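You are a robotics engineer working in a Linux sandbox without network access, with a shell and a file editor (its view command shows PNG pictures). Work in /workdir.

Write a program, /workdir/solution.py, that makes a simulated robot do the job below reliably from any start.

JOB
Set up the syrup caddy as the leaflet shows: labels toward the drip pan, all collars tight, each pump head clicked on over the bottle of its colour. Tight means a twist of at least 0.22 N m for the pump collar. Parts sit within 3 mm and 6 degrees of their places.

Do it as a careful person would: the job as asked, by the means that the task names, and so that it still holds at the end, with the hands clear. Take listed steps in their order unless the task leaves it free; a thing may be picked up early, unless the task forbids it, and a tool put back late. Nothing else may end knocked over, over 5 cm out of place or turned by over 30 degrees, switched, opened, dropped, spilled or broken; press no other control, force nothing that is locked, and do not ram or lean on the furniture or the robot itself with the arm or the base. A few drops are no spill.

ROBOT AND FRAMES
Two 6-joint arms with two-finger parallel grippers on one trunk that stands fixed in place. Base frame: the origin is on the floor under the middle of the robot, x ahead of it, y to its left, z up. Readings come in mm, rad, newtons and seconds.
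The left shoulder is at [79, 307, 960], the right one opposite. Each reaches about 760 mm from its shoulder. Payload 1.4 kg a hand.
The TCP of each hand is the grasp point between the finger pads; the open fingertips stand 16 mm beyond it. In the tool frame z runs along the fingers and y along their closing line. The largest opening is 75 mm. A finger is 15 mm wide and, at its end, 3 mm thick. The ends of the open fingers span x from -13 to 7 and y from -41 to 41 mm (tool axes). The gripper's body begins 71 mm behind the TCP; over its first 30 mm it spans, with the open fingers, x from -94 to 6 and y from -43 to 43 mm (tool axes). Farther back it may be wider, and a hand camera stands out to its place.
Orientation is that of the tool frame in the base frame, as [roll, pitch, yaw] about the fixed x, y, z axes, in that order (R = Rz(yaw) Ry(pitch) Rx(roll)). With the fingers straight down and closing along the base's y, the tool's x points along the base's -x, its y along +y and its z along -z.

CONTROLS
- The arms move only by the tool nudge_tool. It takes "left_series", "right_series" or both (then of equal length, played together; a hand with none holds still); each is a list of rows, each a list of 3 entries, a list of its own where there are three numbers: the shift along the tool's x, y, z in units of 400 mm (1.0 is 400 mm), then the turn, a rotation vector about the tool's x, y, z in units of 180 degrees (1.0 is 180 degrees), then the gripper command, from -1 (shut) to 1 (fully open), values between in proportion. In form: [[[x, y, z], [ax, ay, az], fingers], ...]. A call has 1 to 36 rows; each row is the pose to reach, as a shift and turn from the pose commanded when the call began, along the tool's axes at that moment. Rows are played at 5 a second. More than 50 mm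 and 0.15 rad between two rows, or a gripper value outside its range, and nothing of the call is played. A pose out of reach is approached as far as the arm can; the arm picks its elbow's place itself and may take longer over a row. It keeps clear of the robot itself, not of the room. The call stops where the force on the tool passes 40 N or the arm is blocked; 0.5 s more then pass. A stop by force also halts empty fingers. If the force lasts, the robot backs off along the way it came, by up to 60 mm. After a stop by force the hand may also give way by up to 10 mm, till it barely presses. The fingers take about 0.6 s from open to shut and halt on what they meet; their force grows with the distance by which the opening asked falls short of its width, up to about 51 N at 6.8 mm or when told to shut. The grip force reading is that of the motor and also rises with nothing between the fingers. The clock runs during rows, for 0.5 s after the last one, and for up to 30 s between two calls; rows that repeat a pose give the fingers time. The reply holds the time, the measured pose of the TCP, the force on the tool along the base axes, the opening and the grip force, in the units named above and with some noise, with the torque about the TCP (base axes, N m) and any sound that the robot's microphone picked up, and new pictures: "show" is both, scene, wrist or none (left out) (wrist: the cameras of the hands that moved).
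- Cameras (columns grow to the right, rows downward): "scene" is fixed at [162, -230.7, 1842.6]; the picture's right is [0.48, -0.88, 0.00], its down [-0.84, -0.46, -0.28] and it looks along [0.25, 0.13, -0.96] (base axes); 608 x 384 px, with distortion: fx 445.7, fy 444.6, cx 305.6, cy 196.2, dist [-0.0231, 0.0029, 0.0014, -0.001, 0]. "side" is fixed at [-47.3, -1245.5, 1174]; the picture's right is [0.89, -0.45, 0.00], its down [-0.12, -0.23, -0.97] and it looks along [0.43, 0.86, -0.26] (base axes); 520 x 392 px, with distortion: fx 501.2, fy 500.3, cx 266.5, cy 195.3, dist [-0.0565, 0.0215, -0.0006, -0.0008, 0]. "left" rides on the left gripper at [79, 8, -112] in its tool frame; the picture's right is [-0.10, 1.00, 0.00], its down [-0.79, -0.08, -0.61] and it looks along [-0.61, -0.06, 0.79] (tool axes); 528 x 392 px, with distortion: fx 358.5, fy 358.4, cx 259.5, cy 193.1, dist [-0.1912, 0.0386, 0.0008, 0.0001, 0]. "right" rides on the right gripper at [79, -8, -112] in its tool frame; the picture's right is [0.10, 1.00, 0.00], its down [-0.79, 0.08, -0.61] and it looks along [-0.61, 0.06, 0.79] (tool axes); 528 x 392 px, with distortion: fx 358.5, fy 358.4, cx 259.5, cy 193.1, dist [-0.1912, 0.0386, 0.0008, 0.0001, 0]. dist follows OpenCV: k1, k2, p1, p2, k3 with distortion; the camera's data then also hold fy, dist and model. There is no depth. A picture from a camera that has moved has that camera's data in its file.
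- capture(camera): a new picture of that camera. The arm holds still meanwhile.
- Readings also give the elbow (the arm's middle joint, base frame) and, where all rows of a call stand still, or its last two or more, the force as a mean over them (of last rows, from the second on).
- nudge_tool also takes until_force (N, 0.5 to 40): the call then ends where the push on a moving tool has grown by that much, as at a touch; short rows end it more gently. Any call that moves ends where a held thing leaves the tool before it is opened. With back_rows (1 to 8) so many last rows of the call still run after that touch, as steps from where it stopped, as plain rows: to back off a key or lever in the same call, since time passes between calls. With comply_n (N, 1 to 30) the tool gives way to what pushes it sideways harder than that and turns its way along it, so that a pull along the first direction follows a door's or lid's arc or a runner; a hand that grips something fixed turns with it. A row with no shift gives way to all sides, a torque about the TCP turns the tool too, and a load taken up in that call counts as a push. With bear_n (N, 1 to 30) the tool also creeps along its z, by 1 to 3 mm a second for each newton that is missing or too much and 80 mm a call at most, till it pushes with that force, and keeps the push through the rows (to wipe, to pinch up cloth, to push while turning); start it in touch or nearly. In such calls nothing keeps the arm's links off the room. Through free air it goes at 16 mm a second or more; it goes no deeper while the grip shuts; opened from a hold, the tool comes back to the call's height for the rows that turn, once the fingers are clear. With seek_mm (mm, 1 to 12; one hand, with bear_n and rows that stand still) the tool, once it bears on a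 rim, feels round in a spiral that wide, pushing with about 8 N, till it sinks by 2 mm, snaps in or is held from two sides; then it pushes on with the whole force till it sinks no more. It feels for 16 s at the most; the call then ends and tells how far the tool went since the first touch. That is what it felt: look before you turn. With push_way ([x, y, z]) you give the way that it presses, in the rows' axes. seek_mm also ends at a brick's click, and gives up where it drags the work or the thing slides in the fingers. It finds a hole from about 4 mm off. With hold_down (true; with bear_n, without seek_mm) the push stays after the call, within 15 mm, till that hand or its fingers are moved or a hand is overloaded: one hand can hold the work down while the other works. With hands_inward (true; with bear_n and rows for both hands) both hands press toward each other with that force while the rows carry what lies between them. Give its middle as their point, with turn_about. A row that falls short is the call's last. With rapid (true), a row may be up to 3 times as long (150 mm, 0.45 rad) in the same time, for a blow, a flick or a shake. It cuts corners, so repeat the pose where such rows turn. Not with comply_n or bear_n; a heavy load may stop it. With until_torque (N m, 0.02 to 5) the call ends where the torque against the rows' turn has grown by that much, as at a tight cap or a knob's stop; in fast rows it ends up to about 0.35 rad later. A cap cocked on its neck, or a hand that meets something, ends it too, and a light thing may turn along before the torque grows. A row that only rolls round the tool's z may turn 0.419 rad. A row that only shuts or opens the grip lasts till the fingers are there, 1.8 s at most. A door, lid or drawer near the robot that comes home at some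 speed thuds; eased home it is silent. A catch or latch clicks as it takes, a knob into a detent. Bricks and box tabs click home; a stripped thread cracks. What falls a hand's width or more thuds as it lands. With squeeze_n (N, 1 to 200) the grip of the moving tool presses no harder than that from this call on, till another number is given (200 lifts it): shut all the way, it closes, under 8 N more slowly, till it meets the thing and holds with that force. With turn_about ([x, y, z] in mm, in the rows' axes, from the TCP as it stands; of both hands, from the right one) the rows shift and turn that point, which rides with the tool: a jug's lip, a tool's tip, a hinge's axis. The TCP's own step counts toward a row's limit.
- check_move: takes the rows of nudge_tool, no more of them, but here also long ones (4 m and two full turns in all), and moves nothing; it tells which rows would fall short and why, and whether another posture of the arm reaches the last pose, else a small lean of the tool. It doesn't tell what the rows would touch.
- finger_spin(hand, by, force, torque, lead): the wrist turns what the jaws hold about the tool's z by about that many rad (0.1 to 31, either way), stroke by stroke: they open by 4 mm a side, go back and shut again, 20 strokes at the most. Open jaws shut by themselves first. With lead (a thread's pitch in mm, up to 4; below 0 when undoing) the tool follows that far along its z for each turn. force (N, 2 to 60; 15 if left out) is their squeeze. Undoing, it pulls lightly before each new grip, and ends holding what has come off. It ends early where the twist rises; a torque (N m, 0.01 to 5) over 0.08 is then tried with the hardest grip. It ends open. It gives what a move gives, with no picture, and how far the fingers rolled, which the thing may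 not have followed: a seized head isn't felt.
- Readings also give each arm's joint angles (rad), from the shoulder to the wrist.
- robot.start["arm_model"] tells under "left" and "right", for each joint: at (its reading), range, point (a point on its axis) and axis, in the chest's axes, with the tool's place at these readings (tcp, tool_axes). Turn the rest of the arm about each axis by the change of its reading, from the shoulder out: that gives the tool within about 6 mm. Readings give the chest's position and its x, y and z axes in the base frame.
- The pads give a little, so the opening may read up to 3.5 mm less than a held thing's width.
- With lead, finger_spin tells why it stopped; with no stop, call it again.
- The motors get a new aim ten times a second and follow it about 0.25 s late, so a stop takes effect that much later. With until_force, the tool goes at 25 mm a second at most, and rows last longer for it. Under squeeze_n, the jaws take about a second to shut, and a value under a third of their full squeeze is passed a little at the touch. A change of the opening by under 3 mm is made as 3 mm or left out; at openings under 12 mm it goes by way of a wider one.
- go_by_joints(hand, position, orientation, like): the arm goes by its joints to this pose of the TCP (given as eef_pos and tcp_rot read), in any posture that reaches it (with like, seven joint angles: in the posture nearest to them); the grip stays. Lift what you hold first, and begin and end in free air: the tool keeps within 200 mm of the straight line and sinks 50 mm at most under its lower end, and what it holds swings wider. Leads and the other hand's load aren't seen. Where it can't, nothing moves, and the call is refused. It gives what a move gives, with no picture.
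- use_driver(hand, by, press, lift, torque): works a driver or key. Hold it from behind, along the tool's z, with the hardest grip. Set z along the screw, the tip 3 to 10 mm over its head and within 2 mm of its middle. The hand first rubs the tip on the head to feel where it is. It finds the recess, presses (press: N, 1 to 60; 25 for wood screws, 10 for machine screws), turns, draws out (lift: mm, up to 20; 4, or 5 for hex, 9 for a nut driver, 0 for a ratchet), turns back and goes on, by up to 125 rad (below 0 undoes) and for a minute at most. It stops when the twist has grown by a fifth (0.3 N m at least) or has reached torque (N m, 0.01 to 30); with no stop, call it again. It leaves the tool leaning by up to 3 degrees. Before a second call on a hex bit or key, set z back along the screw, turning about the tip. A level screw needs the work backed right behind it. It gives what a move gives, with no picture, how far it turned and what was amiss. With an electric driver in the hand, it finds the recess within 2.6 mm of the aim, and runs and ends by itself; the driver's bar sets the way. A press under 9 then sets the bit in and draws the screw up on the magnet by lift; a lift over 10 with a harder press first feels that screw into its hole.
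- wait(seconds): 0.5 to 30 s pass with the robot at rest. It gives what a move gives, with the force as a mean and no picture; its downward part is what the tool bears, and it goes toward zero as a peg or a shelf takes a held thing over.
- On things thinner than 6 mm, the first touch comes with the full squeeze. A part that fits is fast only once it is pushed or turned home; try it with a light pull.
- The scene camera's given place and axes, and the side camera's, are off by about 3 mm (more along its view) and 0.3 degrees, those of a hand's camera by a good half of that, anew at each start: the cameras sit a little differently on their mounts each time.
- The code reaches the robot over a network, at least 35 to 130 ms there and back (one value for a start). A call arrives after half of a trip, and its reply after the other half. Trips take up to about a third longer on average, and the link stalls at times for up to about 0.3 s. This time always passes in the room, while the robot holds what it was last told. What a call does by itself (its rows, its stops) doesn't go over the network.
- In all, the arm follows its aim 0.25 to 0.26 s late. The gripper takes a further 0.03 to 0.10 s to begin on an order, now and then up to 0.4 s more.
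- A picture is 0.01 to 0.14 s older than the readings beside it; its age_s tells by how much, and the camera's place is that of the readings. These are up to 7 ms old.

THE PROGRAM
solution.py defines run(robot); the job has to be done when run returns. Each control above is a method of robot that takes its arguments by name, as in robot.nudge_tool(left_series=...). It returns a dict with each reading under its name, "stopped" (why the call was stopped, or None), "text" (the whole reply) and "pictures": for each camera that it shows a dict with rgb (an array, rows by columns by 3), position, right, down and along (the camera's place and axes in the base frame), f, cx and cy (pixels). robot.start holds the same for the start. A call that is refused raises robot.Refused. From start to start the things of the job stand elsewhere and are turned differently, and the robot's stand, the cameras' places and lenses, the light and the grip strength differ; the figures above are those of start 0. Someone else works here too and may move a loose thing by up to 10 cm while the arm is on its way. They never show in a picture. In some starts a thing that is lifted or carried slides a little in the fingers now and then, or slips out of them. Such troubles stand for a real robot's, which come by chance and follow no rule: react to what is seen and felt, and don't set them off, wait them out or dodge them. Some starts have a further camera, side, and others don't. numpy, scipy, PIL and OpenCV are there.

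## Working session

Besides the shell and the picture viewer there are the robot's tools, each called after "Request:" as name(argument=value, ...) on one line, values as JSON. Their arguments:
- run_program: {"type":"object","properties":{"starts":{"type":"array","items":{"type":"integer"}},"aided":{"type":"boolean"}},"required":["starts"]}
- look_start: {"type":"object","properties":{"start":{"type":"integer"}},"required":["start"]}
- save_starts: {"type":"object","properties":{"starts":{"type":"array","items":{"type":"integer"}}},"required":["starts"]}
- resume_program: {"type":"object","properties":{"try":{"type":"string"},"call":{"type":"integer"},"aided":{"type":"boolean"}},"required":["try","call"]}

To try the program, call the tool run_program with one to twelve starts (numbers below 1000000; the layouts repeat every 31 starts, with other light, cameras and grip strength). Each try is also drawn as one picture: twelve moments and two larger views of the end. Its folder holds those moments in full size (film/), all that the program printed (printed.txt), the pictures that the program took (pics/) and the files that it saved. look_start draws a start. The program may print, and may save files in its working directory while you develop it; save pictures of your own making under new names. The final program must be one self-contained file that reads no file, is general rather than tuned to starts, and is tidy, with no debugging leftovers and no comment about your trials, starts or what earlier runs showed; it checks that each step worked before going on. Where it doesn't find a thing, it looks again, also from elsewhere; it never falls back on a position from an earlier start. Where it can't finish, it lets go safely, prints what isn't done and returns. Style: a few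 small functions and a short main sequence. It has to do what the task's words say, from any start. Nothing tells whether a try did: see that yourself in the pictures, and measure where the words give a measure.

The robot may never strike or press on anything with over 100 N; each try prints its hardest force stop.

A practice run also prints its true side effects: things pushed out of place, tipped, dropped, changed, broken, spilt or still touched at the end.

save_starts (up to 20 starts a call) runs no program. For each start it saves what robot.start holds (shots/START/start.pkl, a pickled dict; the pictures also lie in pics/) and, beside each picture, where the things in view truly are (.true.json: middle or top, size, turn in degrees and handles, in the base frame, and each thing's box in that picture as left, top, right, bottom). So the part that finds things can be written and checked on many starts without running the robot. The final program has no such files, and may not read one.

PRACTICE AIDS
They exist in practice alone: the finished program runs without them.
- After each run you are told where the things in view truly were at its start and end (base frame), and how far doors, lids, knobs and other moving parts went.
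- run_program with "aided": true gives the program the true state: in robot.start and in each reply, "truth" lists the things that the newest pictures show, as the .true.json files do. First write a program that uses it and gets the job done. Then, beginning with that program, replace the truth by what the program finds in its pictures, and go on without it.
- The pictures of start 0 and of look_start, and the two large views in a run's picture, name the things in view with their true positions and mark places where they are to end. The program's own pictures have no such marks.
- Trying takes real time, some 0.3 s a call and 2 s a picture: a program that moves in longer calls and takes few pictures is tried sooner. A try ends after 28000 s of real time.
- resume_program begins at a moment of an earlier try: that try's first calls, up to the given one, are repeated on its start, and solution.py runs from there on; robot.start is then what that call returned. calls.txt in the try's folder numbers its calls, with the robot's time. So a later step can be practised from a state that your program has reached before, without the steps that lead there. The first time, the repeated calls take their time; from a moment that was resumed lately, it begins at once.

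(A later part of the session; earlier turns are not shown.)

```bash
cd /workdir; cat src/70_cell.py dbg.py dbg_run.py
```

```text
# ---------------------------------------------------------------- the robot at the table

TABLE_TOP = Shape([box(600, 0, TABLE - 100, TABLE, 500, 900)])
BODY = Shape([box(40, 0, 700, 856, 130, 433), box(-20, 0, 800, 2000, 43, 43, 43)]
             + [box(60, y, 800, 1250, 58, 58, 58) for y in (-300, 300)])
LEAFLETS = Shape([box(10, 0, 0, 290, 10, 700), box(-20, 0, 240, 290, 40, 700)])
RACK_HOLES = [flat(x, 0, 12) for x in (-60, 0, 60)]
SLIDE = np.diag(np.square([6, 0.3, 6, 0.01, 0.2, 0.01]))
TABLE_DEPTH, TABLE_WIDTH = 380, 645
LONG = ("caddy", "rack", "pan")  # a close picture shows too little of these to tell where they have gone
FOUND = {"caddy": 0.95, "rack": 0.85, "pan": 0.95, "bottle": 0.75, "pump": 0.95, "collar": 1.15, "head": 0.85}


class Cell:
    """The two arms and what is known of the parts."""

    def __init__(self, robot):
        self.robot, self.belief = robot, Belief()
        self.arms, self.active = [Arm(robot, side, self.belief) for side in SIDES], None
        self.camera = Frame(self.belief, camera_pose(robot.start["pictures"]["scene"]), spread(4, 5, 0.007, 0.007))
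        self.caddy, self.rack, self.pan = (Thing(self.belief, kind) for kind in ("caddy", "rack", "pan"))
        self.bottles, self.heads = ([Thing(self.belief, kind, c) for c in POCKETS] for kind in ("bottle", "head"))
        self.collars, self.pumps = ([Thing(self.belief, kind) for _ in POCKETS] for kind in ("collar", "pump"))
        self.parts = [self.caddy, self.rack, self.pan, *self.bottles, *self.heads, *self.collars, *self.pumps]
        for pump, hole in zip(self.pumps, RACK_HOLES):
            pump.put(hole, spread(1.5, 1, 0.02, 0), self.rack)
        self.low, self.high, self.sides = np.array([150.0, -600.0]), np.array([750.0, 600.0]), None

    @property
    def things(self):
        return [t for t in self.parts if not t.lost]

    def obstacles(self, *without):
        return [(t.shape, t.pose()) for t in self.things if t not in without] + [
            (LEAFLETS, pose(rot([0, 0.25, 0]), (self.high[0], 0, TABLE))), (BODY, np.eye(4)),
            (TABLE_TOP, np.eye(4))]

    def room(self, points, obstacles):
        """How far a cloud of points stays from obstacles and from the table's front and back."""
        gaps = [points[..., 0] - self.low[0] + 8, self.high[0] - points[..., 0] + 10]
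        return np.min(gaps + [shape.distance(carry(inv(T), points)) for shape, T in obstacles], (0, -1))

    def overview(self):
        """A picture of the whole table, with the arms out of the way."""
        self.retire()
        picture = Picture(self.robot.capture(camera="scene")["pictures"]["scene"], self.camera)
        balance(picture, self.things)
        return picture

    def spot(self, picture, thing, forms, near=None):
        """Seeks a part on the table in some forms, near a place or anywhere, and takes it to be where it shows."""
        low, high = (self.low, self.high) if near is None else np.clip([near - 125, near + 125], self.low, self.high)
        others = [t for t in self.things if not t.rests_on(thing)]
        standing = [(t.shape, t.pose()) for t in others]
        group = [t for t in self.parts if t.rests_on(thing)]
        found = [v for form in forms for v in find(picture, form, group, around(picture, thing, others), low, high)
                 if v[0] > FOUND[thing.kind] and self.room(carry(v[2], SHAPES[form].footprint), standing) > -5]
        _, form, T = max(found, key=lambda v: v[0], default=(0, None, None))
        if form and (thing.lost or form != thing.form or norm(T[:2, 3] - thing.pose()[:2, 3]) > 4):
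            thing.put(T, spread(12, 0.3, 0.002, 0.1))
            thing.form, thing.faces = form, np.zeros(4)
            self.belief.update(thing.relative(picture.camera)[1], np.diag([0.16, 0.16, 0, 0, 0, 100]), np.zeros(6))
            thing.agreement = measure(picture, thing, self.things)

    def look(self, arm):
        """Takes a hand picture, measures everything in it and seeks what is no longer in its place."""
        picture = arm.picture()
        for thing in self.things:
            grip = adjoint(inv(thing.local()))
            thing.agreement = measure(picture, thing, self.things, grip @ SLIDE @ grip.T if thing is arm.held else None)
        balance(picture, self.things)
        for thing in self.things:
            if thing.parent is None and thing.kind not in LONG and (thing.agreement or 1) < 0.43:
                self.spot(picture, thing, [thing.form], thing.pose()[:2, 3])
        for bottle in self.bottles:
            if not bottle.lost and not bottle.toppled and (bottle.agreement or 0) > 0.4:
                read_faces(picture, bottle, self.things)
        return picture

    def travel(self, arm, goal, opening=None):
        if self.active is not arm:
            self.retire()
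        self.active = arm
        if opening is not None and abs(opening - arm.opening) > 2:
            arm.fingers(opening)
        arm.glide(route(arm, goal, self.obstacles(arm.held)), 25 if arm.held else 40)

    def park(self, arm):
        aside = pointing((210, 495 * arm.s, 1010), 52 * DEG * arm.s, 0.2)
        arm.glide(route(arm, aside, self.obstacles(arm.held)), 25 if arm.held else 45)

    def retire(self):
        if self.active:
            self.park(self.active)
        self.active = None


def waypoints(s, start, goal):
    """Poses above both ends of a way, above the joints' way between them, and before the shoulder."""
    found = [pointing((330, 230 * s, z), -0.25 * s, 0.3) for z in (960, 1030)]
    for T in (start, goal):
        inward = unit(np.r_[[60, 300 * s] - T[:2, 3], 0])
        steps = [(0, 0), (60, 0), (130, 0), (60, 80), (60, -80)]
        found += [shifted(T, UP * up + inward * back + np.cross(UP, inward) * aside)
                  for up in (0, 40, 80, 130, 190) for back, aside in steps][1:]
    for q in np.linspace(inverse(s, start), inverse(s, goal), 4):
        found += [forward(s, q - [0, up, 0, 0, 0, 0])[0] for up in (0.15, 0.35)]
    return found


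def detour(nodes, penalty):
    """The cheapest way from the first pose to the second by way of others; legs are checked as they come up."""
    places, turns = np.array([T[:3, 3] for T in nodes]), np.array([T[:3, :3].ravel() for T in nodes])
    cost = 3 + np.hypot(norm(places - places[:, None], axis=2) / 12, norm(turns - turns[:, None], axis=2) * 12)
    unchecked = np.ones(cost.shape, bool)
    for _ in range(900):
        total, before = dijkstra(cost, indices=0, return_predecessors=True)
        way = [1]
        while way[0]:
            way.insert(0, before[way[0]])
        legs = [leg for leg in zip(way, way[1:]) if unchecked[leg]]
        if total[1] > 220:
            break
        if not legs:
            return [nodes[k] for k in way[1:]]
        for i, j in legs:
            cost[i, j] += penalty(between(nodes[i], nodes[j], 12, 0.06))
            unchecked[i, j] = False
    raise Failed("there is no free way for the hand")


def route(arm, goal, obstacles):
    """Poses through which the hand and its load get to the goal with room to spare."""
    start, balls = arm.pose(), hand_balls(arm.opening)
    if arm.held:
        balls = np.vstack([balls, load_balls(arm.held, arm.held.local())])
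    ends = clearance(obstacles, [start, goal], balls)
    least = min(0.07, arm.slack(start), arm.slack(goal)) - 0.01

    def penalty(path):
        if min(arm.slack(T) for T in path[::2]) < least:
            return 1e4
        places = np.array([T[:3, 3] for T in path])
        need = np.minimum(22, np.minimum(*[gap - 2 + 0.25 * norm(places - T[:3, 3], axis=1)
                                           for gap, T in zip(ends, (start, goal))]))
        return 15 * max(0, (need - clearance(obstacles, path, balls)).max())

    if penalty(between(start, goal, 12, 0.06)) == 0:
        return [goal]
    return detour([start, goal] + [T for T in waypoints(arm.s, start, goal) if penalty([T]) < 90], penalty)


# ---------------------------------------------------------------- looking round

def viewpoints(cell, target, distance, arms):
    """Poses (cost, arm, pose) from which a hand's camera sees a target just above the fingers."""
    found, obstacles = [], cell.obstacles()
    for arm in arms:
        ahead = np.arctan2(target[1] - 300 * arm.s, target[0] - 60)
        sight = arm.camera.guess[:3, 3] + distance * np.array([-np.sin(0.35), 0, np.cos(0.35)])
        for aside in np.arange(-120, 121, 20) * DEG:
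            for tilt in np.arange(0, 61, 10) * DEG:
                T = pointing(target, ahead + aside, tilt) @ pose(None, -sight)
                cost = strain(arm, [T]) + abs(aside) / 2 + abs(tilt - 0.3) + (arm is not cell.active) / 2
                if cost < np.inf and T[2, 3] > TABLE + 150 and clearance(obstacles, [T], hand_balls(75))[0] > 25:
                    found.append((cost, arm, T))
    return sorted(found, key=lambda v: v[0])


def look_at(cell, target, distance, arms=None):
    views = viewpoints(cell, target, distance, arms or [arm for arm in cell.arms if not arm.held])
    if not views:
        raise Failed("no hand gets a view of the place")
    cell.travel(*views[0][1:], 75)
    return cell.look(views[0][1])


def look_in_seat(cell, thing, parent, T):
    """Looks whether a part that was lost over a seat is in that seat."""
    locate(cell, parent)
    if norm((parent.pose() @ T)[:2, 3] - thing.last_place) < 30:
        thing.put(T, spread(2, 2, 0.02, 0.1), parent)
        look_at(cell, carry(thing.pose(), thing.shape.middle), 280)
        if thing.agreement is None or thing.missing:
            thing.lose()


def search_table(cell, thing):
    """Seeks a part with the scene camera, then with the hands from place to place; it may have fallen over."""
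    fallen = thing.last_place is not None
    forms = [form for form in FORMS[thing.kind] if form != "pump"] if fallen else [thing.kind]
    cell.spot(cell.overview(), thing, forms)
    places = [(cell.low[0] + x, y) for y in np.linspace(cell.low[1] + 60, 420, 6) for x in (100, 280)]
    for place in [thing.last_place] * fallen + places:
        if thing.lost:
            cell.spot(look_at(cell, np.r_[place, TABLE], 340), thing, forms, np.array(place))
    if thing.lost:
        raise Failed(f"the {thing.name} is nowhere to be seen")
    if fallen and thing.kind in ("collar", "head"):
        cell.spot(look_at(cell, thing.pose()[:3, 3], 320), thing, forms, thing.pose()[:2, 3])


def locate(cell, thing):
    """Seeks a part that is lost: in the seats that it was last taken from or to, then on the table."""
    if thing.lost and thing.parent:
        locate(cell, thing.parent)
    for seat in thing.seats[-2:]:
        if thing.lost:
            look_in_seat(cell, thing, *seat)
    if thing.lost:
        search_table(cell, thing)


def calibrate(cell, arm):
    """Learns the errors of an arm from views of the caddy and of the parts near the arm."""
    loose = np.array([t.pose()[:3, 3] for t in cell.things if t.parent is None and t is not cell.rack])
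    nearest = loose[np.argsort(np.abs(loose[:, 1] - 300 * arm.s))[:4]].mean(0)
    for target, distance in ((cell.caddy.pose()[:3, 3], 380), (nearest, 320)):
        views = viewpoints(cell, target, distance, [arm])
        for _, _, T in views[:16:5]:
            cell.travel(arm, T, 75)
            before, picture = (cell.belief.x.copy(), cell.belief.P.copy()), arm.picture()
            for thing in sorted(cell.things, key=lambda t: norm(t.pose()[:3, 3] - target) - t.shape.radius):
                thing.agreement = measure(picture, thing, cell.things)
            if np.median([t.agreement for t in cell.things if t.agreement is not None] or 0) > 0.42:
                balance(picture, cell.things)
                break
            cell.belief.x, cell.belief.P = before


def survey(cell):
    """Finds the parts and the bounds of the table, and calibrates the arms."""
    for arm in cell.arms:
        cell.park(arm)
    picture = cell.overview()
    cell.low[0] = front_edge(picture)
    cell.high[0] = cell.low[0] + TABLE_DEPTH
    for thing in cell.parts:
        if thing.lost and not thing.parent:
            cell.spot(picture, thing, [thing.kind])
        if thing is cell.rack and not thing.lost:
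            cell.low[1] = thing.pose()[1, 3] - 30
    locate(cell, cell.caddy)
    for arm in cell.arms:
        calibrate(cell, arm)
    for thing in cell.parts:
        locate(cell, thing)
    cell.sides = cell.rack.pose()[1, 3] + np.array([10, TABLE_WIDTH])


import pickle,os,time,traceback
def tpose(t):
    T=flat(*t['centre'][:2],t['foot_top_z'][0],np.radians(t['yaw']))
    return T@flat(0,14.5,0) if 'head' in t['name'] else T
KINDS={'syrup caddy':'caddy','steel drip pan':'pan','syrup bottle':'bottle','syrup pump':'pump','pump collar':'collar','pump head':'head','rack':'rack'}
def kind_of(t):
    for k,v in KINDS.items():
        if t['name'].endswith(k): return v,(t['name'].split()[0] if v in('bottle','head') else None)
    return None,None
def overlay(pic,things,k=1):
    im=cv2.resize(np.ascontiguousarray(pic.data['rgb'][...,::-1]),None,fx=k,fy=k,interpolation=cv2.INTER_CUBIC)
    im[cv2.resize(pic.clear,None,fx=k,fy=k,interpolation=cv2.INTER_NEAREST)==0]//=2
    back=inv(pic.camera.pose())
    for t in things:
        uv=pic.trace(t.shape,back@t.pose(),around(pic,t,things),3)[0]
        for u,v in uv: cv2.circle(im,(int((u+.5)*k),int((v+.5)*k)),0,(0,255,0),-1)
        if len(uv) and t.agreement is not None: cv2.putText(im,'%.2f'%t.agreement,tuple(int(a) for a in uv.mean(0)*k),0,.4,(0,255,255),1)
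    return im
class Spy:
    """wraps the robot: logs every call"""
    def __init__(s,robot):
        s.r=robot;s.start=robot.start;s.Refused=robot.Refused;s.n=0;s.truth=robot.start.get('truth',[]);s.clock=0
    def __getattr__(s,name):
        def call(**kw):
            r=getattr(s.r,name)(**kw);s.n+=1
            if r.get('truth'): s.truth=r['truth']
            s.clock=r.get('clock',s.clock)
            extra=[l for l in r.get('text','').split('\n') if l and name!='check_move' and not l.startswith(('clock','left_','right_','chest','left joints','right joints','taken','stopped','stops so far'))][:3]
            if r.get('stopped') or extra: say('!!',name,'torque' if 'torque grew' in str(r.get('stopped')) else (r.get('stopped'),extra))
            if 'left_eef_pos' in r: s.reply=r
            s.text=r.get('text');return r
        return call
SPY=[None];T0=time.time()
def say(*a):
    with np.printoptions(precision=1,suppress=True,linewidth=200):
        line=' '.join('%.2f'%v if isinstance(v,(float,np.floating)) else str(v) for v in a)
    with open('say.txt','a') as f: f.write('[%d %.0fs] '%(SPY[0].n,SPY[0].clock)+line+'\n' if SPY[0] else line+'\n')
def true_of(t):
    c=[x for x in SPY[0].truth if kind_of(x)==(t.kind,t.colour) and 'size' in x]
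    if not c or t.lost: return None
    m=carry(t.pose()@t.shape.rest,np.array([0,-14.5*(t.kind=='head'),{'pump':67}.get(t.kind,SHAPES[t.kind].middle[2])]));x=min(c,key=lambda x:norm(x['centre']-m))
    return x,m
def brief(t):
    if t.lost: return t.name+' LOST'
    r=true_of(t);q='%s q=%s'%(t.name+('<%s>'%t.form if t.toppled else ''),'-' if t.agreement is None else '%.2f'%t.agreement)
    if r is None: return q
    x,m=r;T=t.pose();dy='' if t.kind in('pump','collar') else ' dyaw %.1f'%((np.degrees(yaw_of(T))-x['yaw']+45)%90-45 if t.kind!='head' else np.degrees(wrap(yaw_of(T)-np.radians(x['yaw']))))
    return q+' true%s z%d yaw%d tilt%s e-t%s%s'%(np.array(x['centre'],int),x['foot_top_z'][0],x['yaw'],x['tilt'],(m-x['centre']).round(1),dy)
def snapshot(c,camera,arm=None):
    return dict(side=arm and arm.side,opening=arm and arm.opening,tool=arm and arm.pose(),cam=camera.pose(),mount=camera.local(),table=camera.table,low=c.low.copy(),high=c.high.copy(),
      things=[(t.form,t.colour,t.pose(),bool(arm) and t is arm.held,t.agreement,(lambda G:G@c.belief.P@G.T)(t.relative(camera)[1])) for t in c.things])
def state(arm):
    r=SPY[0].reply;s=arm.side
    with np.printoptions(precision=1,suppress=True): return 'tip%s lag%s F%s M%s w%.1f'%(carry(arm.pose(),TIP),carry(arm.command,TIP)-carry(arm.reading,TIP),r[s+'_ft_force'],r[s+'_moment'],arm.opening)

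CELL=[None];AIM=[None];FIT=[None];LAST=[None]
def hook(name,before=None,after=None,owner=None):
    f=getattr(owner,name) if owner else globals()[name]
    def g(*a,**k):
        if before: before(*a,**k)
        r=f(*a,**k)
        if after: after(r,*a,**k)
        return r
    g.__name__=name
    if owner: setattr(owner,name,g)
    else: globals()[name]=g
def rel():
    f=FIT[0];return (untwist(inv(f.seat())@f.thing.pose())*[1,1,1,57.3,57.3,57.3]).round(1)
def flush():
    if LAST[0]:
        n,pic,arm,pre=LAST[0];LAST[0]=None;c=CELL[0]
        pickle.dump(dict(pre=pre,post=snapshot(c,pic.camera,arm),data=pic.data,truth=SPY[0].truth),open('o/%04d.pkl'%n,'wb'))
        cv2.imwrite('o/%04d.jpg'%n,overlay(pic,c.things,2),[1,85])
def took(pic,arm):
    c=CELL[0];LAST[0]=SPY[0].n,pic,arm,snapshot(c,pic.camera,arm)
def looked(r,c,arm):
    flush();t=arm.held or AIM[0]
    if t: say('  look',brief(t),'| caddy',c.caddy.agreement,*(['rel',rel()] if FIT[0] and arm.held else []),*([t.faces] if t.kind=='bottle' else []))
def listing(*a):
    flush()
    for t in CELL[0].parts: say('    ',brief(t),*([t.faces] if t.kind=='bottle' else []))
class Pk(pickle.Pickler):
    def persistent_id(s,o): return 'spy' if isinstance(o,Spy) else o.__name__ if isinstance(o,type) and globals().get(o.__name__) is o else None
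class Unpk(pickle.Unpickler):
    def persistent_load(s,k): return SPY[0] if k=='spy' else globals()[k]
def dump(c):
    with open('o/%04d.cell'%SPY[0].n,'wb') as f: Pk(f).dump(c)
def install_hooks():
    hook('__init__',None,lambda r,c,robot:CELL.__setitem__(0,c),Cell)
    hook('picture',None,took,Arm);hook('overview',None,lambda pic,c:took(pic,None),Cell);hook('look',None,looked,Cell)
    hook('send',lambda *a,**k:flush(),None,Arm)
    hook('find',None,lambda r,pic,form,g,*a:say('  find',form,g[0].colour,[(round(float(s),2),*T[:2,3].astype(int).tolist()) for s,_,T in sorted(r,key=lambda v:-v[0])[:2]],'was',None if g[0].lost else g[0].pose()[:2,3],g[0].agreement) if SPY[0].clock>15 or form!='lying bottle' and max([v[0] for v in r]+[0])<1.1 else 0)
    hook('calibrate',lambda c,a:listing() if a.s>0 else 0,lambda r,c,a:say('cal',a.side,c.belief.x[a.zero]*1000,[round(float(t.agreement),2) for t in c.things if t.agreement is not None]))
    hook('survey',None,lambda r,c:(listing(),say('bounds',c.low,c.high,c.sides)))
    hook('attempt',lambda c,name,*a:(say('==',name,'real %d cpu %d'%(time.time()-T0,time.process_time())),dump(c)))
    hook('reach_for',lambda c,arm,t,*a:(AIM.__setitem__(0,t),FIT.__setitem__(0,None)),lambda r,c,arm,t,target,o:say('  reached miss',arm.miss(target())))
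    hook('pick',lambda c,t,m:say('pick',t.name,m.arm.side,'tilt',round(np.degrees(tilt_of(m.start@GRASPS[t.form][m.grip]))),'cost',m.cost,'to',m.end[:3,3].round()),lambda r,c,t,m:say('  picked w',m.arm.opening))
    hook('set_down',lambda *a:FIT.__setitem__(0,None))
    hook('__init__',lambda f,*a:FIT.__setitem__(0,f),None,Fitting);hook('stand_up',lambda c,b:b.toppled and say('stand up',b.name,b.form));hook('refit',lambda c,h,T:say('refit',brief(h)))
    hook('carry_out',None,lambda r,f:say('  fitted',rel(),state(f.arm)),Fitting)
    hook('line_up',None,lambda r,f,*a:say('  lined',rel()),Fitting)
    hook('height',None,lambda r,f:say('   h',rel()),Fitting)
    hook('bear',None,lambda r,a,T,f:say('  bear',f,rel(),state(a)),Arm)
    hook('follow',None,lambda r,a,path,forces=0,**k:say('   f',np.array(forces) if np.ndim(forces)==1 else '',rel() if FIT[0] and a.held else '',state(a)) if np.ndim(forces)==1 else say('   tw',state(a)) if len(path)==1 and a.grip==-1 and not a.held else 0,Arm)
    hook('drag',lambda c,g:say('drag',(g-c.caddy.pose())[:2,3]),lambda r,c,g:say('  dragged, off',(g-c.caddy.pose())[:2,3],'over',float(overreach(c,c.caddy.pose()))))
    hook('strokes',None,lambda r,*a:say('strokes',r[0].side,np.degrees([r[1],r[2][0],r[2][-1]])))
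    hook('front_face',None,lambda r,c,b:say('front',r,b.faces,'label yaw',np.degrees(yaw_of(b.pose()@quarter(r))),brief(b)))
    hook('__init__',lambda e,*a:'torque grew' in str(a) or say('XX',*a),None,Failed)
real_run=run
def run(robot):
    os.makedirs('o',exist_ok=True);SPY[0]=Spy(robot);install_hooks()
    try:
        if 'RESUME' in globals():
            c=CELL[0]=Unpk(open(RESUME[0],'rb')).load();SPY[0].reply=robot.start
            for name,st in STEPS[RESUME[1]]:
                if not attempt(c,name,free_hands,find_lost,st): break
            attempt(c,'retire',free_hands,Cell.retire)
        else: real_run(SPY[0])
        SPY[0].capture(camera='scene');listing()
    except Exception: say(traceback.format_exc());raise
```

```bash
cd /workdir; for f in runs/042_start45 runs/042_start46 runs/043_start44; do echo == $f; grep -B9 -A2 "XX.*passed its limit" $f/say.txt | cut -c1-200; done; grep -l "passed its limit" runs/*/printed.txt; grep -h "passed its limit" runs/*/printed.txt | cut -c1-170
```

```text
== runs/042_start45
[57 106s]   reached miss [1.1 0.8 0.2]
[59 110s] INJECT 22
[59 110s]   picked w 39.50
[62 114s]   look pan q=0.72 | caddy 0.75 rel [ 0.5 -0.7 15.2 -7.7 -0.1 -0.2]
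[67 120s]   lined [ 0.9 -2.9 14.3 -8.  -0.2  0.1]
[68 122s]    f [-0.  0. -2.] [ 0.1 -0.4  6.5 -7.5  0.   0.1] tip[ 506.3 -154.8  770.5] lag[ -2.3  -4.8 -13.2] F[0.4, 0.8, 5.4] M[0.0, 0.14, 0.08] w39.5
[69 124s]    f [ 0.4 -2.  -2. ] [-3.  -1.6  6.2 -7.6  0.1 -0.3] tip[ 507.9 -157.7  770.2] lag[ -2.2 -15.7 -13.2] F[0.1, 2.5, 5.7] M[-0.01, 0.11, 0.07] w39.5
[70 125s]    f [-0.4  2.  -2. ] [10.6 -1.4  6.5 -7.9 -0.5  0.8] tip[ 505.7 -144.3  770.3] lag[ -5.9   5.5 -12.3] F[-1.4, -0.2, 3.8] M[-0.07, 0.06, 0.06] w39.5
[71 127s] !! nudge_tool ('stopped in row 7 (right hand): the force on the tool passed its limit at 40 N (the readings are from after the stop); the commanded pose is now the measured one', [])
[72 128s] XX stopped in row 7 (right hand): the force on the tool passed its limit at 40 N (the readings are from after the stop); the commanded pose is now the measured one
[76 135s]   look pan q=0.66 | caddy 0.61
[78 138s]    f [-0.  -0.  -1.5]  tip[ 380.7 -194.6  752.1] lag[-2.2 -0.1 -7.7] F[-2.9, 0.7, 5.1] M[-0.05, -0.16, 0.06] w39.5
== runs/042_start46
[131 230s]    h [-0.9  0.3  2.3 -0.1  0.2  0.1]
[132 231s]    h [-1.7  0.2  3.1 -0.   0.5  0.1]
[133 233s]    h [-0.8 -0.9  3.2 -0.1  0.2  0.1]
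[136 236s]   look pan q=0.72 | caddy 0.74 rel [-0.9 -4.8 19.  -7.9 -0.1 -0.1]
[140 242s]   lined [-0.9 -3.6 12.9 -7.9 -0.  -0.1]
[141 243s]    f [-0. -0. -2.] [-0.4 -2.3  7.9 -7.7  0.2  0. ] tip[ 524.5 -152.9  763.2] lag[ -2.5   0.5 -14.6] F[-3.0, -1.8, 4.5] M[0.15, 0.0, -0.01] w39.7
[142 245s]    f [ 0.4 -2.  -2. ] [-9.1 -3.7  7.5 -7.8  0.5 -0.5] tip[ 527.7 -161.1  762.8] lag[ -2.7  -8.8 -14.5] F[-0.4, 0.9, 3.3] M[0.16, 0.13, -0.01] w39.7
[143 247s]    f [-0.4  2.  -2. ] [ 7.1 -4.9  8.1 -8.2 -0.8  0.2] tip[ 525.4 -145.   763.4] lag[ -1.8  13.1 -10.6] F[-1.6, -2.5, 2.7] M[0.05, 0.01, -0.01] w39.7
[144 248s] !! nudge_tool ('stopped in row 3 (right hand): the force on the tool passed its limit at 40 N (the readings are from after the stop); the commanded pose is now the measured one', [])
[145 249s] XX stopped in row 3 (right hand): the force on the tool passed its limit at 40 N (the readings are from after the stop); the commanded pose is now the measured one
[149 256s]   look pan q=0.70 | caddy 0.57
[151 259s]    f [-0.  -0.  -1.5]  tip[ 419.9 -244.6  748.4] lag[-3.  -1.1 -5.1] F[-0.4, -0.7, 1.7] M[0.05, -0.06, -0.03] w41.0
== runs/043_start44
[63 109s]    f [-0.5 -1.9 -2. ] [-8.2  4.5  6.9  8.   0.5 -0.4] tip[ 542.5 -180.7  769. ] lag[ -5.4 -12.   -1.1] F[0.9, 1.3, 0.6] M[0.1, -0.06, -0.06] w39.5
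[63 109s]    h [-8.2  4.5  6.9  8.   0.5 -0.4]
[66 112s]   look pan q=0.77 | caddy 0.76 rel [-0.1  1.3 20.7  7.5 -0.4 -0.1]
[70 117s]   lined [ 2.9 -6.2 21.5  6.4 -0.7 -0. ]
[71 120s]    f [ 0. -0. -2.] [ 1.3 -1.7  7.7  7.2 -0.3 -0.1] tip[ 550.8 -174.4  770.3] lag[-10.5   2.1 -17.1] F[-1.3, -2.1, 5.5] M[-0.01, -0.13, -0.04] w39.5
[72 121s]    f [ 0.5  1.9 -2. ] [10.7  4.2  6.3  7.6 -0.3  1. ] tip[ 548.1 -163.8  768.9] lag[-3.4  5.4 -7.9] F[-0.6, -0.3, 1.7] M[-0.23, 0.05, 0.09] w39.5
[73 123s]    f [-0.5 -1.9 -2. ] [-7.  -0.4  5.2  7.4  0.8 -0.1] tip[ 547.4 -181.8  768.2] lag[ -3.5 -11.8  -1.5] F[3.8, 1.7, 1.5] M[0.0, -0.04, -0.03] w39.5
[73 123s]    h [-7.  -0.4  5.2  7.4  0.8 -0.1]
[74 125s] !! nudge_tool ('stopped in row 4 (right hand): the force on the tool passed its limit at 40 N (the readings are from after the stop); the commanded pose is now the measured one', [])
[75 125s] XX stopped in row 4 (right hand): the force on the tool passed its limit at 40 N (the readings are from after the stop); the commanded pose is now the measured one
[79 134s]   look pan q=0.71 | caddy None
[81 138s]    f [-0.  -0.  -1.5]  tip[389.4  35.5 746.9] lag[-0.1 -1.5 -6.7] F[-0.2, -0.3, 0.3] M[0.05, 0.04, 0.02] w39.8
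runs/033_start226/printed.txt
runs/037_start244/printed.txt
runs/042_start45/printed.txt
runs/042_start46/printed.txt
runs/043_start44/printed.txt
runs/045_start253/printed.txt
Trouble in the step 'stand the blue bottle in': stopped in row 13 (right hand): the force on the tool passed its limit at 51 N (the readings are from after the stop); the
Trouble in the step 'lay the drip pan in': stopped in row 1 (right hand): the force on the tool passed its limit at 40 N (the readings are from after the stop); the comma
Trouble in the step 'lay the drip pan in': stopped in row 7 (right hand): the force on the tool passed its limit at 40 N (the readings are from after the stop); the comma
Trouble in the step 'lay the drip pan in': stopped in row 3 (right hand): the force on the tool passed its limit at 40 N (the readings are from after the stop); the comma
Trouble in the step 'lay the drip pan in': stopped in row 4 (right hand): the force on the tool passed its limit at 40 N (the readings are from after the stop); the comma
Trouble in the step 'lay the drip pan in': stopped in row 3 (right hand): the force on the tool passed its limit at 40 N (the readings are from after the stop); the comma
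```

```bash
cd /workdir; cat src/40_find.py; grep -h DIPRES runs/046_start*/say.txt | cut -c1-100
```

```text
# ---------------------------------------------------------------- finding parts by colour and silhouette

def band(v, low, high, soft):
    return np.clip(np.minimum(v - low, high - v) / soft + 0.5, 0, 1)


def ratios(picture):
    """For each pixel the logarithms of red over green, of blue over green, and of green."""
    r, g, b = np.log(blur(picture.data["rgb"].astype(np.float32), 0.6) + 8).transpose(2, 0, 1)
    return np.dstack([r - g, b - g, g])


def balance(picture, things):
    """Takes the bare table, where enough of it shows, as the camera's white card."""
    grid = np.array([[x, y, TABLE] for x in range(345, 590, 8) for y in range(-320, 130, 8)], float)
    back = inv(picture.camera.pose())
    grid = grid[picture.shows(back, grid, around(picture, None, things))]
    if len(grid) > 120:
        v = picture.read(ratios(picture), picture.pixels(carry(back, grid)))
        picture.camera.table = np.median(v[v[:, 2] >= np.median(v[:, 2])], 0)


def paints(picture):
    """For each colour or material, how much each pixel looks like it."""
    red, blue, light = (ratios(picture) - picture.camera.table).astype(np.float32).transpose(2, 0, 1)
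    hue, deep = np.arctan2(blue, red) / DEG, np.hypot(red, blue)
    grey = band(deep, -1, 0.26, 0.1) * np.maximum(band(blue - red, 0.075, 9, 0.06), band(light, -9, -0.75, 0.3))
    return {"red": band(hue, -12, 38, 10) * band(deep, 0.17, 9, 0.15),
            "blue": band(hue, 108, 160, 10) * band(deep, 0.25, 9, 0.12),
            "yellow": band(hue, -88, -46, 10) * band(deep, 0.27, 9, 0.25),
            "caddy": band(hue, -45, 20, 10) * band(deep, 0.1, 0.6, 0.08) * band(light, -9, -0.2, 0.2),
            "rack": band(hue, -72, -38, 10) * band(deep, 0.16, 0.55, 0.1),
            "collar": grey * band(light, -9, -0.1, 0.3),
            "pan": grey * band(blur(light, 2), -9, 0.1, 0.2),
            "pump": grey * band(light, -0.6, 9, 0.3),
            "table": band(deep, -1, 0.1, 0.08) * band(light, -0.85, 9, 0.3)}


YAWS = {"caddy": range(0, 180, 6), "rack": range(0, 180, 6), "pan": range(0, 180, 6), "bottle": range(0, 90, 15),
        "lying bottle": range(0, 180, 8), "lying pump": range(0, 360, 6), "collar": (0,), "upturned collar": (0,)}


def disc(radius):
    return cv2.getStructuringElement(cv2.MORPH_ELLIPSE, (int(radius) * 2 + 1,) * 2)


def silhouette(size, polygons):
    mask = np.zeros(size, np.uint8)
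    for points in polygons:
        cv2.fillConvexPoly(mask, cv2.convexHull(np.clip(points * 16, -1e5, 1e5).astype(np.int32)), 1, shift=4)
    return mask


def evidence(picture, group, others):
    """How much each pixel looks like a group of things and like their surroundings, where nothing else shows."""
    hulls = [carry(T, hull) for shape, T in others for hull in shape.hulls]
    polygons = [picture.pixels(hull) for hull in hulls if hull[:, 2].min() > 10]
    free = picture.clear > cv2.dilate(silhouette(picture.clear.shape, polygons), np.ones((3, 3)))
    paint, table = np.max([picture.paints[t.colour or t.kind] for t in group], 0), picture.paints["table"]
    return np.where(free[..., None], np.dstack([paint, (1 - paint + table) / 2]), [0.3, 0.7]).astype(np.float32)


def match(picture, shown, shape, poses, half, cell):
    """Slides the shape's silhouettes at some poses over the table, by up to half (x, y); gives the best match."""
    eye, middle = picture.camera.pose()[:3, 3], carry(poses[0], shape.middle)
    pad = int((shape.radius + 1.5 * shape.middle[2] + 15) / cell)
    nx, ny = (int(h / cell) + pad for h in half)
    shifts = np.stack(np.meshgrid(np.arange(-nx, nx + 1), np.arange(-ny, ny + 1), [0]), -1)[:, :, 0] * cell
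    plan = sample(shown, picture.pixels(carry(inv(picture.camera.pose()), middle + shifts)))
    plan[..., 0] = cv2.morphologyEx(plan[..., 0], cv2.MORPH_CLOSE, disc(8 / cell))
    scores = []
    for T in poses:
        rays = [carry(T, hull) - eye for hull in shape.hulls]
        shadows = [eye + ray * (middle[2] - eye[2]) / np.minimum(ray[:, 2:], -1) - middle for ray in rays]
        polygons = [shadow[:, :2] / cell + pad for shadow in shadows]
        body = silhouette((2 * pad + 1,) * 2, polygons)
        halo = cv2.dilate(body, disc(9 / cell)) - body
        if shape in (SHAPES["bottle"], SHAPES["lying bottle"]):
            body &= 1 - silhouette(body.shape, polygons[1:])
        scores.append(sum(cv2.matchTemplate(plan[..., k].copy(), (m / max(m.sum(), 1)).astype(np.float32), cv2.TM_CCORR)
                          for k, m in enumerate((body, halo))) - 1)
    k, i, j = np.unravel_index(np.argmax(scores), np.shape(scores))
    return scores[k][i, j], shifted(poses[k], shifts[pad + i, pad + j])


def shows_neck(picture, T):
    """How much the neck's place of a bottle that lies at the pose T looks like white plastic."""
    neck = np.array([[x, y, 22.6] for x in (50, 54, 58) for y in (-7, 0, 7)])
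    return picture.paint("pump", inv(picture.camera.pose()) @ T, neck).mean()


def find(picture, form, group, others, low, high):
    """Likely places (score up to 2, form, pose) of a thing and its load on the table between two corners."""
    shown, shape, back = evidence(picture, group, others), SHAPES[form], inv(picture.camera.pose())

    def turned(place):
        return [flat(*place, TABLE, yaw * DEG) for yaw in YAWS.get(form, range(0, 360, 15))]

    tile = min(20 * (picture.camera.pose()[2, 3] - TABLE) / shape.middle[2], 200)
    xs, ys = (np.linspace(a, b, int((b - a) / tile) * 2 + 3) for a, b in zip(low, high))
    half, rough, found = (xs[1] - xs[0], ys[1] - ys[0]), [], []
    for x in xs[1::2]:
        for y in ys[1::2]:
            corners = np.array([[x + i * half[0], y + j * half[1], TABLE] for i in (-1, 0, 1) for j in (-1, 0, 1)])
            if picture.shows(back, corners + UP * shape.middle[2], ()).any():
                rough.append(match(picture, shown, shape, turned((x, y)), half, 4))
    for score, T in sorted(rough, key=lambda v: -v[0])[:4]:
        score, T = match(picture, shown, shape, turned(T[:2, 3]), (15, 15), 3 if shape.radius > 100 else 1.5)
        for T in (T, T @ quarter(2))[:1 + (form in ("caddy", "lying bottle", "collar on edge"))]:
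            fitted = fit(picture, shape, back @ T, np.diag(spread(2.5, 0.2, 0.002, 0.07) ** 2), others)
            if fitted and score > 0.25:
                T = T @ twist(fitted.twist)
                no_neck = (1 - shows_neck(picture, T)) / 3 if form == "lying bottle" else 0
                found.append((score + fitted.agreement - no_neck, form, flat(*T[:2, 3], TABLE, yaw_of(T))))
    return found


def front_edge(picture):
    """Where the table begins."""
    grid = np.array([[[x, y, TABLE] for y in range(-250, 251, 10)] for x in range(390, 150, -2)], float)
    bare = picture.paint("table", inv(picture.camera.pose()), grid).mean(1)
    return grid[np.argmax(bare < bare.min() + 0.25), 0, 0] - 8


PAN_ENDS = [np.array([[s * x, y, 18.0] for s in (-1, 1) for x in xs for y in range(-14, 15, 4)])
            for xs in ((97, 94, 91), (104, 107, 110))]


def bars_off(picture, pan, things):
    """By how many of its like-looking bars the pan has to be shifted for its ends to lie where they show."""
    T, others = pan.relative(picture.camera)[0], around(picture, pan, things)

    def contrast(bars):
        P = T @ flat(bars * BAR_PITCH)
        within, beyond = (picture.paint("pan", P, ends) for ends in PAN_ENDS)
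        seen = np.all([picture.shows(P, ends, others) for ends in PAN_ENDS], 0)
        return np.mean(seen * (within - beyond)) + 0.2 * (bars == 0)

    return max(range(-4, 5), key=contrast)


# ---------------------------------------------------------------- the bottles' labels

LABEL, BESIDE_LABEL = (np.array([[x, -22.8, z] for x in range(-12, 13, 6) for z in heights], float)
                       for heights in ((50, 54, 78, 82), (36, 40, 94, 98)))
BLANK = -0.2


def facing(T):
    """How squarely a camera sees the front of a bottle that has the pose T in its frame."""
    return unit(carry(T, LABEL.mean(0))) @ T[:3, 1]


def read_faces(picture, bottle, things):
    """Adds up, for each face of a bottle, the evidence that it bears the label; starts afresh if all seem blank."""
    others = around(picture, bottle, things)
    for k in range(4):
        T = inv(picture.camera.pose()) @ bottle.pose() @ quarter(k)
        if facing(T) > 0.25:
            on, beside = (picture.paint(bottle.colour, T, points)[picture.shows(T, points, others)]
                          for points in (LABEL, BESIDE_LABEL))
            if len(on) > 8 and len(beside) > 3:
                label, blank = (beside.mean() - on.mean() - 0.3) / 0.7, (on.mean() - 0.8) / 0.2
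                bottle.faces[k] += facing(T) * (max(label, 0) - max(blank, 0))
    if bottle.faces.max() <= BLANK:
        bottle.faces = np.zeros(4)


def label_candidates(bottle):
    """The faces that may bear the label."""
    return [k for k in range(4) if bottle.faces[k] > max(bottle.faces.max() - 0.4, BLANK)]


[34 60s] DIPRES 0 (0, 0) [-0.8  0.3 -2.3  0.   0.1  0. ]
[47 80s] DIPRES 1 (0, 0) [-0.9  1.4 -2.7  0.2  0.3  0.1]
[61 101s] DIPRES 0 (0, 0) [-2.   0.5 -1.6  0.1  0.2  0.1]
[78 125s] DIPRES 1 (0, 0) [-0.3  0.7 -2.7  0.3  0.3  0. ]
[92 146s] DIPRES 0 (0, 0) [-0.1  0.9 -3.1 -0.1 -0.  -0.1]
[108 169s] DIPRES 1 (0, 0) [-1.2  1.  -3.4  0.2  0.4  0. ]
[120 188s] DIPRES 0 (0, 0) [-1.2  1.2 -3.6  0.2  0.1  0. ]
[136 212s] DIPRES 1 (0, 0) [-1.4  0.9 -3.7  0.2  0.2 -0.1]
[150 232s] DIPRES 0 (0, 0) [-0.8  1.5 -3.3  0.2  0.2  0.3]
[167 256s] DIPRES 1 (0, 0) [-1.3  0.7 -1.9  0.   0.4  0.1]
[181 277s] DIPRES 0 (0, 0) [-0.   1.3 -3.5  0.2  0.2 -0.1]
[197 300s] DIPRES 1 (0, 0) [-1.1  0.1 -1.3 -0.   0.3  0. ]
[36 65s] DIPRES 0 (0, 0) [-2.2 -0.3 -1.7  0.4  0.2 -0.1]
[52 88s] DIPRES 1 (0, 0) [-0.3  0.  -1.8  0.2  0.3 -0.3]
[67 110s] DIPRES 0 (0, 0) [-0.1  1.3 -2.2  0.1  0.   0.2]
[81 131s] DIPRES 1 (0, 0) [-0.3  0.3 -2.4 -0.2  0.2  0.1]
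[96 152s] DIPRES 0 (0, 0) [-0.8 -0.7 -2.2 -0.1  0.3 -0. ]
[112 175s] DIPRES 1 (0, 0) [-0.2  1.2 -2.3  0.2  0.1  0.1]
[128 198s] DIPRES 0 (0, 0) [-0.3  1.  -2.5  0.   0.   0. ]
[144 222s] DIPRES 1 (0, 0) [-0.9  0.5 -3.4  0.   0.1  0. ]
[159 244s] DIPRES 0 (0, 0) [-0.7 -0.3 -2.   0.   0.2  0.1]
[176 269s] DIPRES 1 (0, 0) [-1.3  0.9 -2.9  0.2  0.2 -0. ]
[191 291s] DIPRES 0 (0, 0) [ 0.1 -0.5 -2.4 -0.   0.   0.1]
[207 314s] DIPRES 1 (0, 0) [-1.5  0.5 -2.7  0.2  0.4 -0.1]
[50 86s] DIPRES 0 (0, 0) [ 0.   2.8 -2.7  0.4  0.1 -0. ]
[67 112s] DIPRES 1 (0, 0) [-0.1  0.4 -2.4 -0.1 -0.3  0. ]
[81 134s] DIPRES 0 (0, 0) [-0.2  1.7 -2.2  0.2 -0.1  0. ]
[97 158s] DIPRES 1 (0, 0) [-0.1  0.2 -2.1  0.1 -0.  -0.1]
[113 181s] DIPRES 0 (0, 0) [-0.2  1.5 -2.2  0.2  0.1  0.3]
[130 206s] DIPRES 1 (0, 0) [-0.3  1.  -1.7  0.2 -0.1  0. ]
[146 229s] DIPRES 0 (0, 0) [ 0.7  0.4 -2.1 -0.1 -0.1  0. ]
[163 255s] DIPRES 1 (0, 0) [-0.3  2.1 -1.8  0.4 -0.   0.1]
[177 276s] DIPRES 0 (0, 0) [ 0.4  0.2 -1.9  0.1 -0.1  0. ]
[194 301s] DIPRES 1 (0, 0) [-0.3  1.4 -2.  -0.1 -0.   0.1]
[209 323s] DIPRES 0 (0, 0) [ 0.2  0.3 -1.8  0.1  0.1  0. ]
[226 350s] DIPRES 1 (0, 0) [-0.1  0.7 -2.1  0.1 -0.   0. ]
[72 124s] DIPRES 0 (0, 0) [ 1.1 -1.2  0.3 -0.3 -0.3 -0.1]
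[89 149s] DIPRES 1 (0, 0) [ 0.1 -1.8 -0.  -0.1  0.1 -0. ]
[104 170s] DIPRES 0 (0, 0) [ 1.2 -0.5  0.  -0.1 -0.1  0.1]
[120 194s] DIPRES 1 (0, 0) [-0.2 -0.8 -0.1 -0.1  0.  -0.1]
[135 217s] DIPRES 0 (0, 0) [ 1.5 -0.5 -0.1  0.3 -0.  -0. ]
[152 241s] DIPRES 1 (0, 0) [ 1.3 -0.1 -0.2  0.2 -0.   0.1]
[168 264s] DIPRES 0 (0, 0) [-0.2 -0.6 -0.3  0.  -0.1  0.1]
[185 288s] DIPRES 1 (0, 0) [ 1.  -0.3 -0.3 -0.2  0.2  0. ]
[201 310s] DIPRES 0 (0, 0) [ 0.  -0.2 -0.2  0.1  0.  -0. ]
[218 334s] DIPRES 1 (0, 0) [ 1.1 -0.4 -0.4  0.2  0.2  0. ]
[234 359s] DIPRES 0 (0, 0) [ 0.8 -0.3 -0.3 -0.2  0.   0. ]
[251 384s] DIPRES 1 (0, 0) [1.  0.2 0.  0.2 0.2 0. ]
[34 64s] DIPRES 0 (0, 0) [ 1.9  0.6 -1.3  0.   0.  -0.1]
[50 88s] DIPRES 1 (0, 0) [-0.1 -0.3 -1.6  0.1  0.1 -0. ]
[78 131s] DIPRES 0 (1, 0) [ 0.6 -0.8  0.8 -0.2 -0.   0.1]
[93 154s] DIPRES 1 (0, 0) [ 0.3 -0.6  0.4 -0.4  0.1  0. ]
[107 175s] DIPRES 0 (0, 0) [ 0.1  0.8  0.5  0.1 -0.   0.1]
[122 197s] DIPRES 1 (0, 0) [ 0.9 -0.9  0.3 -0.3 -0.   0. ]
[136 218s] DIPRES 0 (0, 0) [ 0.8 -1.  -0.1 -0.3 -0.  -0. ]
[169 267s] DIPRES 1 (1, 0) [ 0.2 -1.1  0.1 -0.2  0.   0.1]
[181 286s] DIPRES 0 (0, 0) [ 0.4  0.8 -0.1  0.2  0.1  0.1]
[196 309s] DIPRES 1 (0, 0) [ 0.1 -0.5 -0.3 -0.4  0.   0.1]
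[211 331s] DIPRES 0 (0, 0) [ 0.1  0.1 -0.2  0.   0.   0.2]
[224 351s] DIPRES 1 (0, 0) [ 0.7 -0.2 -0.6  0.1  0.   0.1]
[68 118s] DIPRES 0 (0, 0) [ 8.   0.9 -0.8  0.1 -1.   0.3]
[104 173s] DIPRES 1 (1, 1) [ 0.7 -0.   0.9  0.1 -0.1 -0.2]
[120 193s] DIPRES 0 STOP [ 2.7  2.8  3.  -7.8 -0.7  0.8]
[154 238s] DIPRES 1 fail [-0.1 -1.1 10.  -7.7 -0.1 -0.5]
[185 278s] DIPRES 0 fail [ 8.1 -2.3 10.3 -8.1 -0.8  0.3]
[221 324s] DIPRES 1 fail [ 2.4 -2.  10.6 -8.1 -0.  -0.1]
[250 363s] DIPRES 0 fail [12.6 -2.  10.4 -8.2 -1.1  0.6]
[282 405s] DIPRES 1 fail [ 0.2 -0.5 10.3 -7.5  0.1 -0.6]
[320 461s] DIPRES 0 fail [ 4.3 -1.  10.2 -7.6 -0.5  0.2]
[353 504s] DIPRES 1 fail [ 0.7 -0.3  9.9 -7.4 -0.5 -0.5]
[386 547s] DIPRES 0 fail [ 3.1 -1.8 10.2 -8.1 -0.4 -0.1]
[420 591s] DIPRES 1 fail [ 1.1 -0.4 10.  -7.4 -0.  -0.2]
```

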